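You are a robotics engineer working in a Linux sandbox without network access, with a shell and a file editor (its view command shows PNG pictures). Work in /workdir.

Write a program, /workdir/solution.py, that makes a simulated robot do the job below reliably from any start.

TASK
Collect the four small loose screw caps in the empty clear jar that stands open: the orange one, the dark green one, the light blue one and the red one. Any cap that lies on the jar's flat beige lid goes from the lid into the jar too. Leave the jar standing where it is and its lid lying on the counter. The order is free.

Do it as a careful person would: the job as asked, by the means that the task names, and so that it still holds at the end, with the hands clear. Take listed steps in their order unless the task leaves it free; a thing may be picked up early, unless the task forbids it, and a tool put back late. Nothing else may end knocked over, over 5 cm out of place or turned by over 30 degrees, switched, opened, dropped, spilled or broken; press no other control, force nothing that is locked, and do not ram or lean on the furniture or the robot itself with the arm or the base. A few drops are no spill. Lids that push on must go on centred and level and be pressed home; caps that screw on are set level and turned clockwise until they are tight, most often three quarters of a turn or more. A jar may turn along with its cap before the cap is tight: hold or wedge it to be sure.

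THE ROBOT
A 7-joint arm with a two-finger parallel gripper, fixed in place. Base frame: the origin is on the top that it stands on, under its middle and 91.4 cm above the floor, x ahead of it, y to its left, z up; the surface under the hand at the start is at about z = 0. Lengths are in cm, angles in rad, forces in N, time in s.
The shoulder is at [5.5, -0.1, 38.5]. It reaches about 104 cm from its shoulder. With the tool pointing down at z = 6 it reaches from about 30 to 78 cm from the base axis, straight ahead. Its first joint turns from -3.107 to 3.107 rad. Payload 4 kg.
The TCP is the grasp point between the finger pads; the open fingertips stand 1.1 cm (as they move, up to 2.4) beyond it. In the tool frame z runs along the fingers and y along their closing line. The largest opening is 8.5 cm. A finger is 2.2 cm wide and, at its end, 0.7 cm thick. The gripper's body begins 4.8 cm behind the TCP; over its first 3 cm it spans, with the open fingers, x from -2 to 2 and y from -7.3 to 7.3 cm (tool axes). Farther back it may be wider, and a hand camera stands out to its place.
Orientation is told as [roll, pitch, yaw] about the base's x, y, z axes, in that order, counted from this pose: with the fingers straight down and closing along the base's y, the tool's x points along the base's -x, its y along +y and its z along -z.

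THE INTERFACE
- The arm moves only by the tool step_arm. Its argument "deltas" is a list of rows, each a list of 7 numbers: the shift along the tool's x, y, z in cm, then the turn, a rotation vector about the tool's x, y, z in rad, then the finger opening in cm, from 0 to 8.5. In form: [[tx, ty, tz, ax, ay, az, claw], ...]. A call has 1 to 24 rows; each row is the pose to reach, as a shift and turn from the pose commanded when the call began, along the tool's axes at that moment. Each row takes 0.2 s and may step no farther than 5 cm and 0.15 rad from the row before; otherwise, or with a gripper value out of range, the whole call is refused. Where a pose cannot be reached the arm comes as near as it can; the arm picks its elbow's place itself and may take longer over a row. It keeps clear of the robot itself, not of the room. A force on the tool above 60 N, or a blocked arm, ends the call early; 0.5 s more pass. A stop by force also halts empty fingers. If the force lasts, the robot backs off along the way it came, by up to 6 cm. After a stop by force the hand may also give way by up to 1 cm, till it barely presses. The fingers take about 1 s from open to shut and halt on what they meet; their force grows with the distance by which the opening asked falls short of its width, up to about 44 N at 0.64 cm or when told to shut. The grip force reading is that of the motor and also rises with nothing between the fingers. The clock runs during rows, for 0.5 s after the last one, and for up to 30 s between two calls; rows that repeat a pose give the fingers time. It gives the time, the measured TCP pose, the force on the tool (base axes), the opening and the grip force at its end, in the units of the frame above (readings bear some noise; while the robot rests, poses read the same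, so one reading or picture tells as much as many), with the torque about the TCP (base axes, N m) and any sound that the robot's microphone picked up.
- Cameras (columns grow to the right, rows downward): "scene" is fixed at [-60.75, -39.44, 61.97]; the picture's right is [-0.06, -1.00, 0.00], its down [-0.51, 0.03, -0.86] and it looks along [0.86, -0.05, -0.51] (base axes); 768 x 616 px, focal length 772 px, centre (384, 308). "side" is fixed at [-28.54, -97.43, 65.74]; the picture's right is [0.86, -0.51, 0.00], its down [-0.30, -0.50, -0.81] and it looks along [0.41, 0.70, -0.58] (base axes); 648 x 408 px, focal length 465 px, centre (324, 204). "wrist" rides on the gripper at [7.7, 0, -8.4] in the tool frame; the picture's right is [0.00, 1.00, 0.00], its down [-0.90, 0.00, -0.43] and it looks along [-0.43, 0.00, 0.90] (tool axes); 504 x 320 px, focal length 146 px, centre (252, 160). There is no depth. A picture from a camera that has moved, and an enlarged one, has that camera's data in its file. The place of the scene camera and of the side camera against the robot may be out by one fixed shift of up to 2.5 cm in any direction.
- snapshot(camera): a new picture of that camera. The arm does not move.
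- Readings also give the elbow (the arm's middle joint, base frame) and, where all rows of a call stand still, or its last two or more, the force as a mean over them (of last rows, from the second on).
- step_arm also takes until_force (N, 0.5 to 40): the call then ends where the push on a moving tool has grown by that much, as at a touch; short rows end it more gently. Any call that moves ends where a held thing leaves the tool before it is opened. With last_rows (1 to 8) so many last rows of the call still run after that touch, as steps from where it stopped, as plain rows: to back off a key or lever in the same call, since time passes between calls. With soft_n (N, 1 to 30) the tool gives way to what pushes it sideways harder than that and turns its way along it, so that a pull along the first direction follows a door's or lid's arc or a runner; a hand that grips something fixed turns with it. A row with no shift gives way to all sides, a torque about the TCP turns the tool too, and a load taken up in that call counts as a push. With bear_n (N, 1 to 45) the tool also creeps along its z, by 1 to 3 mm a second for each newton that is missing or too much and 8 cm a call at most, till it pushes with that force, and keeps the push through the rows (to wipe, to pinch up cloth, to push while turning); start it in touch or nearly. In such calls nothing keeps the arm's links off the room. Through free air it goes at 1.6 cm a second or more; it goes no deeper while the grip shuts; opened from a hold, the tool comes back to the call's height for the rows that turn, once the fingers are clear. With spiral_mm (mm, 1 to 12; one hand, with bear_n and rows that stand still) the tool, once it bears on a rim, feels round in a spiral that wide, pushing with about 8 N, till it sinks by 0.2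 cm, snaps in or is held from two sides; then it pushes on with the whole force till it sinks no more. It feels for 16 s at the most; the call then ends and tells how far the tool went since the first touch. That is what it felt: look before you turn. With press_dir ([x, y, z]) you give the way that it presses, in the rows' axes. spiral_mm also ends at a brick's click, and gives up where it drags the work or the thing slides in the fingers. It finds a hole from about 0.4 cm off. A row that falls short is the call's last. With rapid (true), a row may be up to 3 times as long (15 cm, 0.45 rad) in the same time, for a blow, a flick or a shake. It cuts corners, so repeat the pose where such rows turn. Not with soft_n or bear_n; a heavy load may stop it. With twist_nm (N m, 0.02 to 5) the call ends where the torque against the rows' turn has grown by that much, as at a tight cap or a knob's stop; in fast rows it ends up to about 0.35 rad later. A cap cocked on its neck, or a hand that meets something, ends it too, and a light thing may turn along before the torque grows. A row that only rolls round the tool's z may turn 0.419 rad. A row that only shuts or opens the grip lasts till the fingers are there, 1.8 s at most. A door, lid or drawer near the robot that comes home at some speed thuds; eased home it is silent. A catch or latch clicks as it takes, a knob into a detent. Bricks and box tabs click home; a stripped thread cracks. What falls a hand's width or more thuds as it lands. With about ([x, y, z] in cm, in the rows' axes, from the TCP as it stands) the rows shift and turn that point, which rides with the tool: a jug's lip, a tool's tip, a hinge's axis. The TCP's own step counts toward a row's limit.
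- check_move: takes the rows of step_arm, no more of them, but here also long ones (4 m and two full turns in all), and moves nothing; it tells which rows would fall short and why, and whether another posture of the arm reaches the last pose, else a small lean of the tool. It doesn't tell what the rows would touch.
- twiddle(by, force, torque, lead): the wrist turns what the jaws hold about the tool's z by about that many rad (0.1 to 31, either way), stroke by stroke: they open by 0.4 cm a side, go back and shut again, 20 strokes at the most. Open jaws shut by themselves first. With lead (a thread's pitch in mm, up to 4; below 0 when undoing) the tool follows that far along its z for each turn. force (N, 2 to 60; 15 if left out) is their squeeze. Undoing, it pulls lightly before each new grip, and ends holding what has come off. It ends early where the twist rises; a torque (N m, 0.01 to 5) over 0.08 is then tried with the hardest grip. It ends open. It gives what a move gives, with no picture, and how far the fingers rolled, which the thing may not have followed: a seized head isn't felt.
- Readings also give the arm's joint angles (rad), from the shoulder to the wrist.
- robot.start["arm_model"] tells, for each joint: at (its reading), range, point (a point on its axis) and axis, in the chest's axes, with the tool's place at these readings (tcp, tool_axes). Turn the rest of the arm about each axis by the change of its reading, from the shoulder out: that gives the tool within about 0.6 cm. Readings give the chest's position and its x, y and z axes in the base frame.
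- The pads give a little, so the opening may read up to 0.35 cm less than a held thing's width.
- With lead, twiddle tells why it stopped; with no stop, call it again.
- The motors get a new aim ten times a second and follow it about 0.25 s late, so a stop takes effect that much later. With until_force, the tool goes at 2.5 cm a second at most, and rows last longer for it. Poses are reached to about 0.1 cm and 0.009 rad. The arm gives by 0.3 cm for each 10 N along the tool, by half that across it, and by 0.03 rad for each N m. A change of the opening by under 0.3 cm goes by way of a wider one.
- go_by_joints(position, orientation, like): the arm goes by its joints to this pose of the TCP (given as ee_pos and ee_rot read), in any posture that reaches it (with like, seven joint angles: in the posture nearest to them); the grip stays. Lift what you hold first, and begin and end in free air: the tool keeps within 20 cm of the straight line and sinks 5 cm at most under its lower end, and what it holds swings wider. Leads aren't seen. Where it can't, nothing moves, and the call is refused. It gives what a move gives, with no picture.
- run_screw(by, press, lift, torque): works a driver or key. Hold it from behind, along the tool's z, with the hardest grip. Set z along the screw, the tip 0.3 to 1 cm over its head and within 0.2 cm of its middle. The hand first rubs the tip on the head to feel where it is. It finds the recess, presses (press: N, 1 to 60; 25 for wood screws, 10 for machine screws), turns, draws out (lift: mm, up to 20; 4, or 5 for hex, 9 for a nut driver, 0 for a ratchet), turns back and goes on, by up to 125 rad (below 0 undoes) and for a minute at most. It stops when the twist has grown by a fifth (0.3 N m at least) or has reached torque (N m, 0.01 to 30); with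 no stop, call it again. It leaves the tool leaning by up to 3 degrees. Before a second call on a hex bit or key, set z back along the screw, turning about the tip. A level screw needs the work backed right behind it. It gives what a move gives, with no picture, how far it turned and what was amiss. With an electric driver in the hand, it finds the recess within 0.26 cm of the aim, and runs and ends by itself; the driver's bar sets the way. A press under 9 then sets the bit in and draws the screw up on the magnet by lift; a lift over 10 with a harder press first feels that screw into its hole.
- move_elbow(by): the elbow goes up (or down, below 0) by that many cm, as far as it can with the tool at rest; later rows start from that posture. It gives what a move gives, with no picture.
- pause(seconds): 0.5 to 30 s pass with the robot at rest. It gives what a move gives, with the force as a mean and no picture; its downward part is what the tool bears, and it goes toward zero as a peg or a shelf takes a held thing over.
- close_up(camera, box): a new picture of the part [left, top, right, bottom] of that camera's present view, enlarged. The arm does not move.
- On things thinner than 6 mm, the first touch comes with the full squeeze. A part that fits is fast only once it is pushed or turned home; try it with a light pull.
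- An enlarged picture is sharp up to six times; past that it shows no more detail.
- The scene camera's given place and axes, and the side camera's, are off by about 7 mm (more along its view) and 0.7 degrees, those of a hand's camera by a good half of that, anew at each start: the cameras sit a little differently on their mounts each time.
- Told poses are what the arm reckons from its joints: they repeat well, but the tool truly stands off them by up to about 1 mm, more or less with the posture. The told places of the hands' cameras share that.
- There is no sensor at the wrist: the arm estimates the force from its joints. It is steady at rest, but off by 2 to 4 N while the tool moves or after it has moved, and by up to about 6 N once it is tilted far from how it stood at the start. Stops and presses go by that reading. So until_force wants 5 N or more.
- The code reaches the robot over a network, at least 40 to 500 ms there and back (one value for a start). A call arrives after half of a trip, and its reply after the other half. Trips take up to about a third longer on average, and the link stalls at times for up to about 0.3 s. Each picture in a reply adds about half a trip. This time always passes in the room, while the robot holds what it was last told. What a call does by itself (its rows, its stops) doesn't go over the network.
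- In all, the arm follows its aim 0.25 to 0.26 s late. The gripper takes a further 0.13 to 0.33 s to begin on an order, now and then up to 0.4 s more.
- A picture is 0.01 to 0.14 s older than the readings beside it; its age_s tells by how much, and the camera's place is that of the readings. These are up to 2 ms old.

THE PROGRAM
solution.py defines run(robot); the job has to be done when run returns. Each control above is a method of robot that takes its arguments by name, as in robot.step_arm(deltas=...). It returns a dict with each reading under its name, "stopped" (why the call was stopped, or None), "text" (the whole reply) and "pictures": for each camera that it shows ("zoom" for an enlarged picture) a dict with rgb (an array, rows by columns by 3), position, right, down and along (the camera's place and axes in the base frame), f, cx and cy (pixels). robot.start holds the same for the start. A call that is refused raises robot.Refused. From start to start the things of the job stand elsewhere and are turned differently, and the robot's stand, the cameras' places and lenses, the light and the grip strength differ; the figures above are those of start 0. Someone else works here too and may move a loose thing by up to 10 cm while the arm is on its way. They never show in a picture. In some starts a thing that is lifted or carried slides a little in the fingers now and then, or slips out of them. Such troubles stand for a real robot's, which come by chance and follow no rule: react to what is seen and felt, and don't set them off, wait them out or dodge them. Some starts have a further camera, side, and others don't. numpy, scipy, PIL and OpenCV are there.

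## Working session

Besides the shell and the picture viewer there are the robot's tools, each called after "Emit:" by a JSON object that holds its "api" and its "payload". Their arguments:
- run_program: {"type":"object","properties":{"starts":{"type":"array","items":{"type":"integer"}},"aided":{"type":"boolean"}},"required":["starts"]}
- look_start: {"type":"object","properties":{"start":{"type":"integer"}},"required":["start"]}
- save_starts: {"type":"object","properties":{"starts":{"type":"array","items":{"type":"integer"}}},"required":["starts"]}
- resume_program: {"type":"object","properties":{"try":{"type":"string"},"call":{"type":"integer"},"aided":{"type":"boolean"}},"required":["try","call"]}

Start 0 reads:
time: 0.0
ee_pos: [7.3, -41.83, 47.58]
ee_rot: [-0.002, 0.0, 0.0]
force: [0.0, 0.0, 0.0]
ft_torque: [0.0, 0.0, 0.0]
opening: 8.52
grasp_force: 0.0
joint angles: [-1.309, 0.248, 0.318, 1.356, -0.077, 1.548, -1.522]
elbow: [8.21, -10.31, 79.19]
chest position: [0.01, -0.01, 38.48]
chest axes: [[1.0, 0.0, 0.0], [0.0, 1.0, 0.0], [0.0, 0.0, 1.0]]
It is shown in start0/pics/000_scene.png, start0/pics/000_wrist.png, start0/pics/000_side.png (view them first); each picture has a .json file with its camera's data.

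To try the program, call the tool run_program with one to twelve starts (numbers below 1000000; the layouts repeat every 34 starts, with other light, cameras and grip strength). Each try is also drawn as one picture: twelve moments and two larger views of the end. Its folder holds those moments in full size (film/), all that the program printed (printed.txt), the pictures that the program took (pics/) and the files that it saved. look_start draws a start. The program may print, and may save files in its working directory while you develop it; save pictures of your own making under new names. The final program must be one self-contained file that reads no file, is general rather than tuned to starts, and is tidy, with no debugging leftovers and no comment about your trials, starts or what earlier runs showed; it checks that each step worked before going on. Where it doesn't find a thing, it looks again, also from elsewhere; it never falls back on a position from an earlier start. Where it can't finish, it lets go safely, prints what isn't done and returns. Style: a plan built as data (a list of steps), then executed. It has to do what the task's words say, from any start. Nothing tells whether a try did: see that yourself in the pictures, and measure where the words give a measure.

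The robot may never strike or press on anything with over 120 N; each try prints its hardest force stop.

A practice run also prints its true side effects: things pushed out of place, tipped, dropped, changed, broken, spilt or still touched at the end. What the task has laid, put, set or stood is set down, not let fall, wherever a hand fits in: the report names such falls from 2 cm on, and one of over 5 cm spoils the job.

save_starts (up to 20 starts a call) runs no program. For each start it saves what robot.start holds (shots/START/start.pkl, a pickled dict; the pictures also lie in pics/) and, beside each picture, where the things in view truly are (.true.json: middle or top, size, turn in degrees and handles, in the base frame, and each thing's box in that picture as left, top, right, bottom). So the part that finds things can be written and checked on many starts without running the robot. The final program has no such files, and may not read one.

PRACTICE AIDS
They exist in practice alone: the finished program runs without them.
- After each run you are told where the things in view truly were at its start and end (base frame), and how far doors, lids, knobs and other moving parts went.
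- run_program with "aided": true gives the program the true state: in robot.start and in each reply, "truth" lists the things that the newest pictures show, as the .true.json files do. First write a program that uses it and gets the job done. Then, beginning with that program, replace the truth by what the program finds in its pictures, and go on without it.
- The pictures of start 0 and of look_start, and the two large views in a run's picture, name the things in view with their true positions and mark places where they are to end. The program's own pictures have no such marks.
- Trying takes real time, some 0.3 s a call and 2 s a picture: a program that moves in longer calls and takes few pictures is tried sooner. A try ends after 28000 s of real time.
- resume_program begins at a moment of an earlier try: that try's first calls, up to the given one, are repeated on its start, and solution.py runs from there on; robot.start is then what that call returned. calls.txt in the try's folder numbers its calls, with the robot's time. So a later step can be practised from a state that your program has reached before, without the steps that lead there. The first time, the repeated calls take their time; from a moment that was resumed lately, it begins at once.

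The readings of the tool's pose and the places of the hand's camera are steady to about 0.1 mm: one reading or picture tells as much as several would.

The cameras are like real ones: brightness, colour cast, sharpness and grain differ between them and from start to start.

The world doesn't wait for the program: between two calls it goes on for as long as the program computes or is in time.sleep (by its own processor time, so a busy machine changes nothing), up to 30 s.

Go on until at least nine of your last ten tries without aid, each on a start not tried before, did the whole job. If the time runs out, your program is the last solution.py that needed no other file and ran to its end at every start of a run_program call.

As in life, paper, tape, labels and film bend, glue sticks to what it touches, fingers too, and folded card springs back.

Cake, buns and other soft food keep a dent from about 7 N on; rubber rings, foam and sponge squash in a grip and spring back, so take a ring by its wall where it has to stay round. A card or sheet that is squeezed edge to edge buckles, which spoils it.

```bash
cd /workdir; ls -laR . | head -50; cat start0/pics/*.json; nproc; free -g; python3 -c "import cv2, scipy, numpy; print(cv2.__version__, scipy.__version__, numpy.__version__)"
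```

```text
.:
total 16
drwxr-xr-x  4 agent agent 4096 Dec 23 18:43 .
drwxr-xr-x 22 root  root  4096 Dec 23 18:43 ..
drwxr-xr-x  2 agent agent 4096 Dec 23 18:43 pics
drwxr-xr-x  3 agent agent 4096 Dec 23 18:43 start0

./pics:
total 8
drwxr-xr-x 2 agent agent 4096 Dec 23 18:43 .
drwxr-xr-x 4 agent agent 4096 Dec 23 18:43 ..

./start0:
total 12
drwxr-xr-x 3 agent agent 4096 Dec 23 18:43 .
drwxr-xr-x 4 agent agent 4096 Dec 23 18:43 ..
drwxr-xr-x 2 agent agent 4096 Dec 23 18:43 pics

./start0/pics:
total 1448
drwxr-xr-x 2 agent agent   4096 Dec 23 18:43 .
drwxr-xr-x 3 agent agent   4096 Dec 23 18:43 ..
-rw-r--r-- 1 agent agent    197 Jan  1  1970 000_scene.json
-rw-r--r-- 1 agent agent 714624 Jan  1  1970 000_scene.png
-rw-r--r-- 1 agent agent    196 Jan  1  1970 000_side.json
-rw-r--r-- 1 agent agent 470614 Jan  1  1970 000_side.png
-rw-r--r-- 1 agent agent    194 Jan  1  1970 000_wrist.json
-rw-r--r-- 1 agent agent 272964 Jan  1  1970 000_wrist.png
{"position": [-60.75, -39.44, 61.97], "right": [-0.0635, -0.998, 0.0], "down": [-0.5054, 0.0322, -0.8623], "along": [0.8606, -0.0548, -0.5064], "f": 772.0, "cx": 384.0, "cy": 308.0, "age_s": 0.067}{"position": [-28.54, -97.43, 65.74], "right": [0.8617, -0.5075, 0.0], "down": [-0.2962, -0.5029, -0.8121], "along": [0.4121, 0.6997, -0.5836], "f": 464.9, "cx": 324.0, "cy": 204.0, "age_s": 0.08}{"position": [-0.46, -41.75, 55.97], "right": [0.0021, 1.0, -0.0027], "down": [0.9024, -0.0008, 0.4309], "along": [0.4309, -0.0033, -0.9024], "f": 145.7, "cx": 252.0, "cy": 160.0, "age_s": 0.03}2
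               total        used        free      shared  buff/cache   available
Mem:               3           0           3           0           0           3
Swap:              0           0           0
4.12.0 1.16.1 2.3.5
```

View /workdir/start0/pics/000_scene.png

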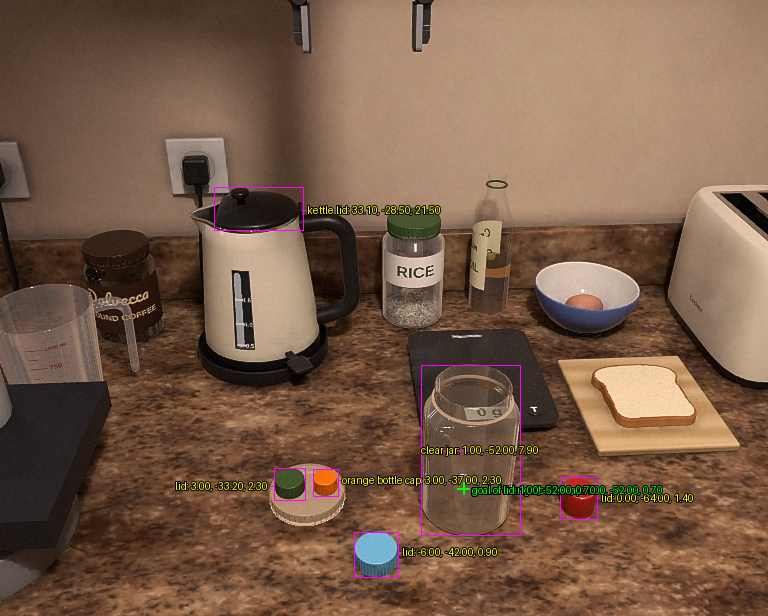

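View /workdir/start0/pics/000_wrist.png

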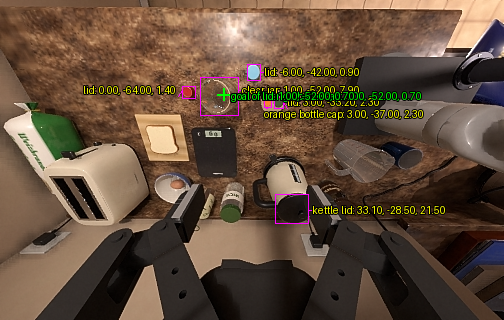

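View /workdir/start0/pics/000_side.png

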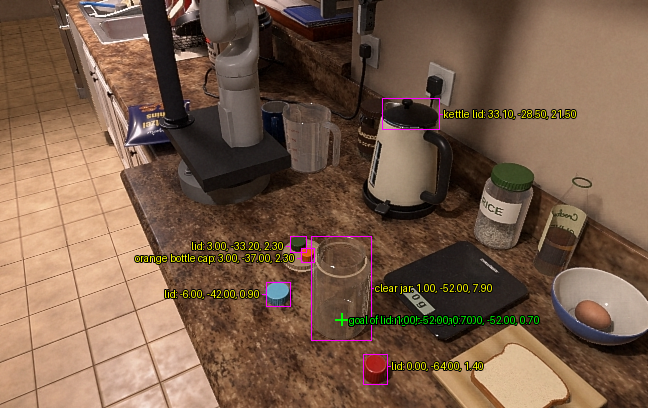

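Emit:
{"api": "save_starts", "payload": {"starts": [0,1,2,3,4,5,6,7,8,9,10,11,12,13,14,15,16,17,18,19]}}

```text
shots/0: start.pkl, pics/000_scene.true.json, pics/000_wrist.true.json, pics/000_side.true.json
shots/1: start.pkl, pics/000_scene.true.json, pics/000_wrist.true.json, pics/000_side.true.json
shots/2: start.pkl, pics/000_scene.true.json, pics/000_wrist.true.json, pics/000_side.true.json
shots/3: start.pkl, pics/000_scene.true.json, pics/000_wrist.true.json, pics/000_side.true.json
shots/4: start.pkl, pics/000_scene.true.json, pics/000_wrist.true.json, pics/000_side.true.json
shots/5: start.pkl, pics/000_scene.true.json, pics/000_wrist.true.json, pics/000_side.true.json
shots/6: start.pkl, pics/000_scene.true.json, pics/000_wrist.true.json, pics/000_side.true.json
shots/7: start.pkl, pics/000_scene.true.json, pics/000_wrist.true.json, pics/000_side.true.json
shots/8: start.pkl, pics/000_scene.true.json, pics/000_wrist.true.json, pics/000_side.true.json
shots/9: start.pkl, pics/000_scene.true.json, pics/000_wrist.true.json, pics/000_side.true.json
shots/10: start.pkl, pics/000_scene.true.json, pics/000_wrist.true.json, pics/000_side.true.json
shots/11: start.pkl, pics/000_scene.true.json, pics/000_wrist.true.json, pics/000_side.true.json
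shots/12: start.pkl, pics/000_scene.true.json, pics/000_wrist.true.json, pics/000_side.true.json
shots/13: start.pkl, pics/000_scene.true.json, pics/000_wrist.true.json, pics/000_side.true.json
shots/14: start.pkl, pics/000_scene.true.json, pics/000_wrist.true.json, pics/000_side.true.json
shots/15: start.pkl, pics/000_scene.true.json, pics/000_wrist.true.json, pics/000_side.true.json
shots/16: start.pkl, pics/000_scene.true.json, pics/000_wrist.true.json, pics/000_side.true.json
shots/17: start.pkl, pics/000_scene.true.json, pics/000_wrist.true.json, pics/000_side.true.json
shots/18: start.pkl, pics/000_scene.true.json, pics/000_wrist.true.json, pics/000_side.true.json
shots/19: start.pkl, pics/000_scene.true.json, pics/000_wrist.true.json, pics/000_side.true.json
```

```bash
cd /workdir; ls -R shots | head -40; ls pics | head; cat shots/0/pics/*.true.json shots/0/*.true.json 2>/dev/null
```

```text
shots:
0
1
10
11
12
13
14
15
16
17
18
19
2
3
4
5
6
7
8
9

shots/0:
pics
start.pkl

shots/0/pics:
000_scene.json
000_scene.png
000_scene.true.json
000_side.json
000_side.png
000_side.true.json
000_wrist.json
000_wrist.png
000_wrist.true.json

shots/1:
pics
start.pkl
{"time_s": 0.0, "things": [{"name": "orange bottle cap", "centre": [3.0, -37.0, 2.3], "size": [2.7, 2.6, 1.6], "yaw": -90.0, "tilt": 0, "foot_top_z": [1.5, 3.1], "box": [313, 469, 338, 496]}, {"name": "clear jar", "centre": [1.0, -52.0, 7.9], "size": [9.6, 9.6, 15.8], "yaw": -90.0, "tilt": 0, "foot_top_z": [0.0, 15.8], "box": [421, 365, 520, 535]}, {"name": "lid", "centre": [3.0, -33.2, 2.3], "size": [3.2, 3.2, 1.6], "yaw": -90.0, "tilt": 0, "foot_top_z": [1.5, 3.1], "box": [274, 468, 305, 500]}, {"name": "lid", "centre": [-6.0, -42.0, 0.9], "size": [4.2, 4.2, 1.8], "yaw": -90.0, "tilt": 0, "foot_top_z": [0.0, 1.8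], "box": [354, 532, 398, 577]}, {"name": "lid", "centre": [0.0, -64.0, 1.4], "size": [3.6, 3.6, 2.8], "yaw": -90.0, "tilt": 0, "foot_top_z": [0.0, 2.8], "box": [560, 477, 597, 519]}, {"name": "kettle lid", "centre": [33.1, -28.5, 21.5], "handles": [[33.0, -26.9, 23.8]], "moves": "turns", "axis": [1.0, 0.0, 0.0], "pivot": [33.0, -34.4, 21.5], "now": -0.0, "shut_open": [0.0, 82.0], "box": [214, 187, 303, 230]}]}{"time_s": 0.0, "things": [{"name": "orange bottle cap", "centre": [3.0, -37.0, 2.3], "size": [2.7, 2.6, 1.6], "yaw": -90.0, "tilt": 0, "foot_top_z": [1.5, 3.1], "box": [301, 248, 314, 262]}, {"name": "clear jar", "centre": [1.0, -52.0, 7.9], "size": [9.6, 9.6, 15.8], "yaw": -90.0, "tilt": 0, "foot_top_z": [0.0, 15.8], "box": [311, 236, 371, 340]}, {"name": "lid", "centre": [3.0, -33.2, 2.3], "size": [3.2, 3.2, 1.6], "yaw": -90.0, "tilt": 0, "foot_top_z": [1.5, 3.1], "box": [290, 236, 306, 252]}, {"name": "lid", "centre": [-6.0, -42.0, 0.9], "size": [4.2, 4.2, 1.8], "yaw": -90.0, "tilt": 0, "foot_top_z": [0.0, 1.8], "box": [266, 282, 290, 306]}, {"name": "lid", "centre": [0.0, -64.0, 1.4], "size": [3.6, 3.6, 2.8], "yaw": -90.0, "tilt": 0, "foot_top_z": [0.0, 2.8], "box": [363, 354, 387, 384]}, {"name": "kettle lid", "centre": [33.1, -28.5, 21.5], "handles": [[33.0, -26.9, 23.8]], "moves": "turns", "axis": [1.0, 0.0, 0.0], "pivot": [33.0, -34.4, 21.5], "now": -0.0, "shut_open": [0.0, 82.0], "box": [382, 98, 439, 129]}]}{"time_s": 0.0, "things": [{"name": "orange bottle cap", "centre": [3.0, -37.0, 2.3], "size": [2.7, 2.6, 1.6], "yaw": -90.0, "tilt": 0, "foot_top_z": [1.5, 3.1], "box": [264, 98, 271, 107]}, {"name": "clear jar", "centre": [1.0, -52.0, 7.9], "size": [9.6, 9.6, 15.8], "yaw": -90.0, "tilt": 0, "foot_top_z": [0.0, 15.8], "box": [200, 77, 238, 115]}, {"name":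 "lid", "centre": [3.0, -33.2, 2.3], "size": [3.2, 3.2, 1.6], "yaw": -90.0, "tilt": 0, "foot_top_z": [1.5, 3.1], "box": [274, 97, 283, 108]}, {"name": "lid", "centre": [-6.0, -42.0, 0.9], "size": [4.2, 4.2, 1.8], "yaw": -90.0, "tilt": 0, "foot_top_z": [0.0, 1.8], "box": [247, 64, 260, 80]}, {"name": "lid", "centre": [0.0, -64.0, 1.4], "size": [3.6, 3.6, 2.8], "yaw": -90.0, "tilt": 0, "foot_top_z": [0.0, 2.8], "box": [182, 86, 195, 98]}, {"name": "kettle lid", "centre": [33.1, -28.5, 21.5], "handles": [[33.0, -26.9, 23.8]], "moves": "turns", "axis": [1.0, 0.0, 0.0], "pivot": [33.0, -34.4, 21.5], "now": -0.0, "shut_open": [0.0, 82.0], "box": [275, 194, 308, 223]}]}
```

Emit:
{"api": "save_starts", "payload": {"starts": [20,21,22,23,24,25,26,27,28,29,30,31,32,33,34,35,36,37,38,39]}}

```text
shots/20: start.pkl, pics/000_scene.true.json, pics/000_wrist.true.json, pics/000_side.true.json
shots/21: start.pkl, pics/000_scene.true.json, pics/000_wrist.true.json, pics/000_side.true.json
shots/22: start.pkl, pics/000_scene.true.json, pics/000_wrist.true.json, pics/000_side.true.json
shots/23: start.pkl, pics/000_scene.true.json, pics/000_wrist.true.json, pics/000_side.true.json
shots/24: start.pkl, pics/000_scene.true.json, pics/000_wrist.true.json, pics/000_side.true.json
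shots/25: start.pkl, pics/000_scene.true.json, pics/000_wrist.true.json, pics/000_side.true.json
shots/26: start.pkl, pics/000_scene.true.json, pics/000_wrist.true.json, pics/000_side.true.json
shots/27: start.pkl, pics/000_scene.true.json, pics/000_wrist.true.json, pics/000_side.true.json
shots/28: start.pkl, pics/000_scene.true.json, pics/000_wrist.true.json, pics/000_side.true.json
shots/29: start.pkl, pics/000_scene.true.json, pics/000_wrist.true.json, pics/000_side.true.json
shots/30: start.pkl, pics/000_scene.true.json, pics/000_wrist.true.json, pics/000_side.true.json
shots/31: start.pkl, pics/000_scene.true.json, pics/000_wrist.true.json, pics/000_side.true.json
shots/32: start.pkl, pics/000_scene.true.json, pics/000_wrist.true.json, pics/000_side.true.json
shots/33: start.pkl, pics/000_scene.true.json, pics/000_wrist.true.json, pics/000_side.true.json
shots/34: start.pkl, pics/000_scene.true.json, pics/000_wrist.true.json, pics/000_side.true.json
shots/35: start.pkl, pics/000_scene.true.json, pics/000_wrist.true.json, pics/000_side.true.json
shots/36: start.pkl, pics/000_scene.true.json, pics/000_wrist.true.json, pics/000_side.true.json
shots/37: start.pkl, pics/000_scene.true.json, pics/000_wrist.true.json, pics/000_side.true.json
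shots/38: start.pkl, pics/000_scene.true.json, pics/000_wrist.true.json, pics/000_side.true.json
shots/39: start.pkl, pics/000_scene.true.json, pics/000_wrist.true.json, pics/000_side.true.json
```

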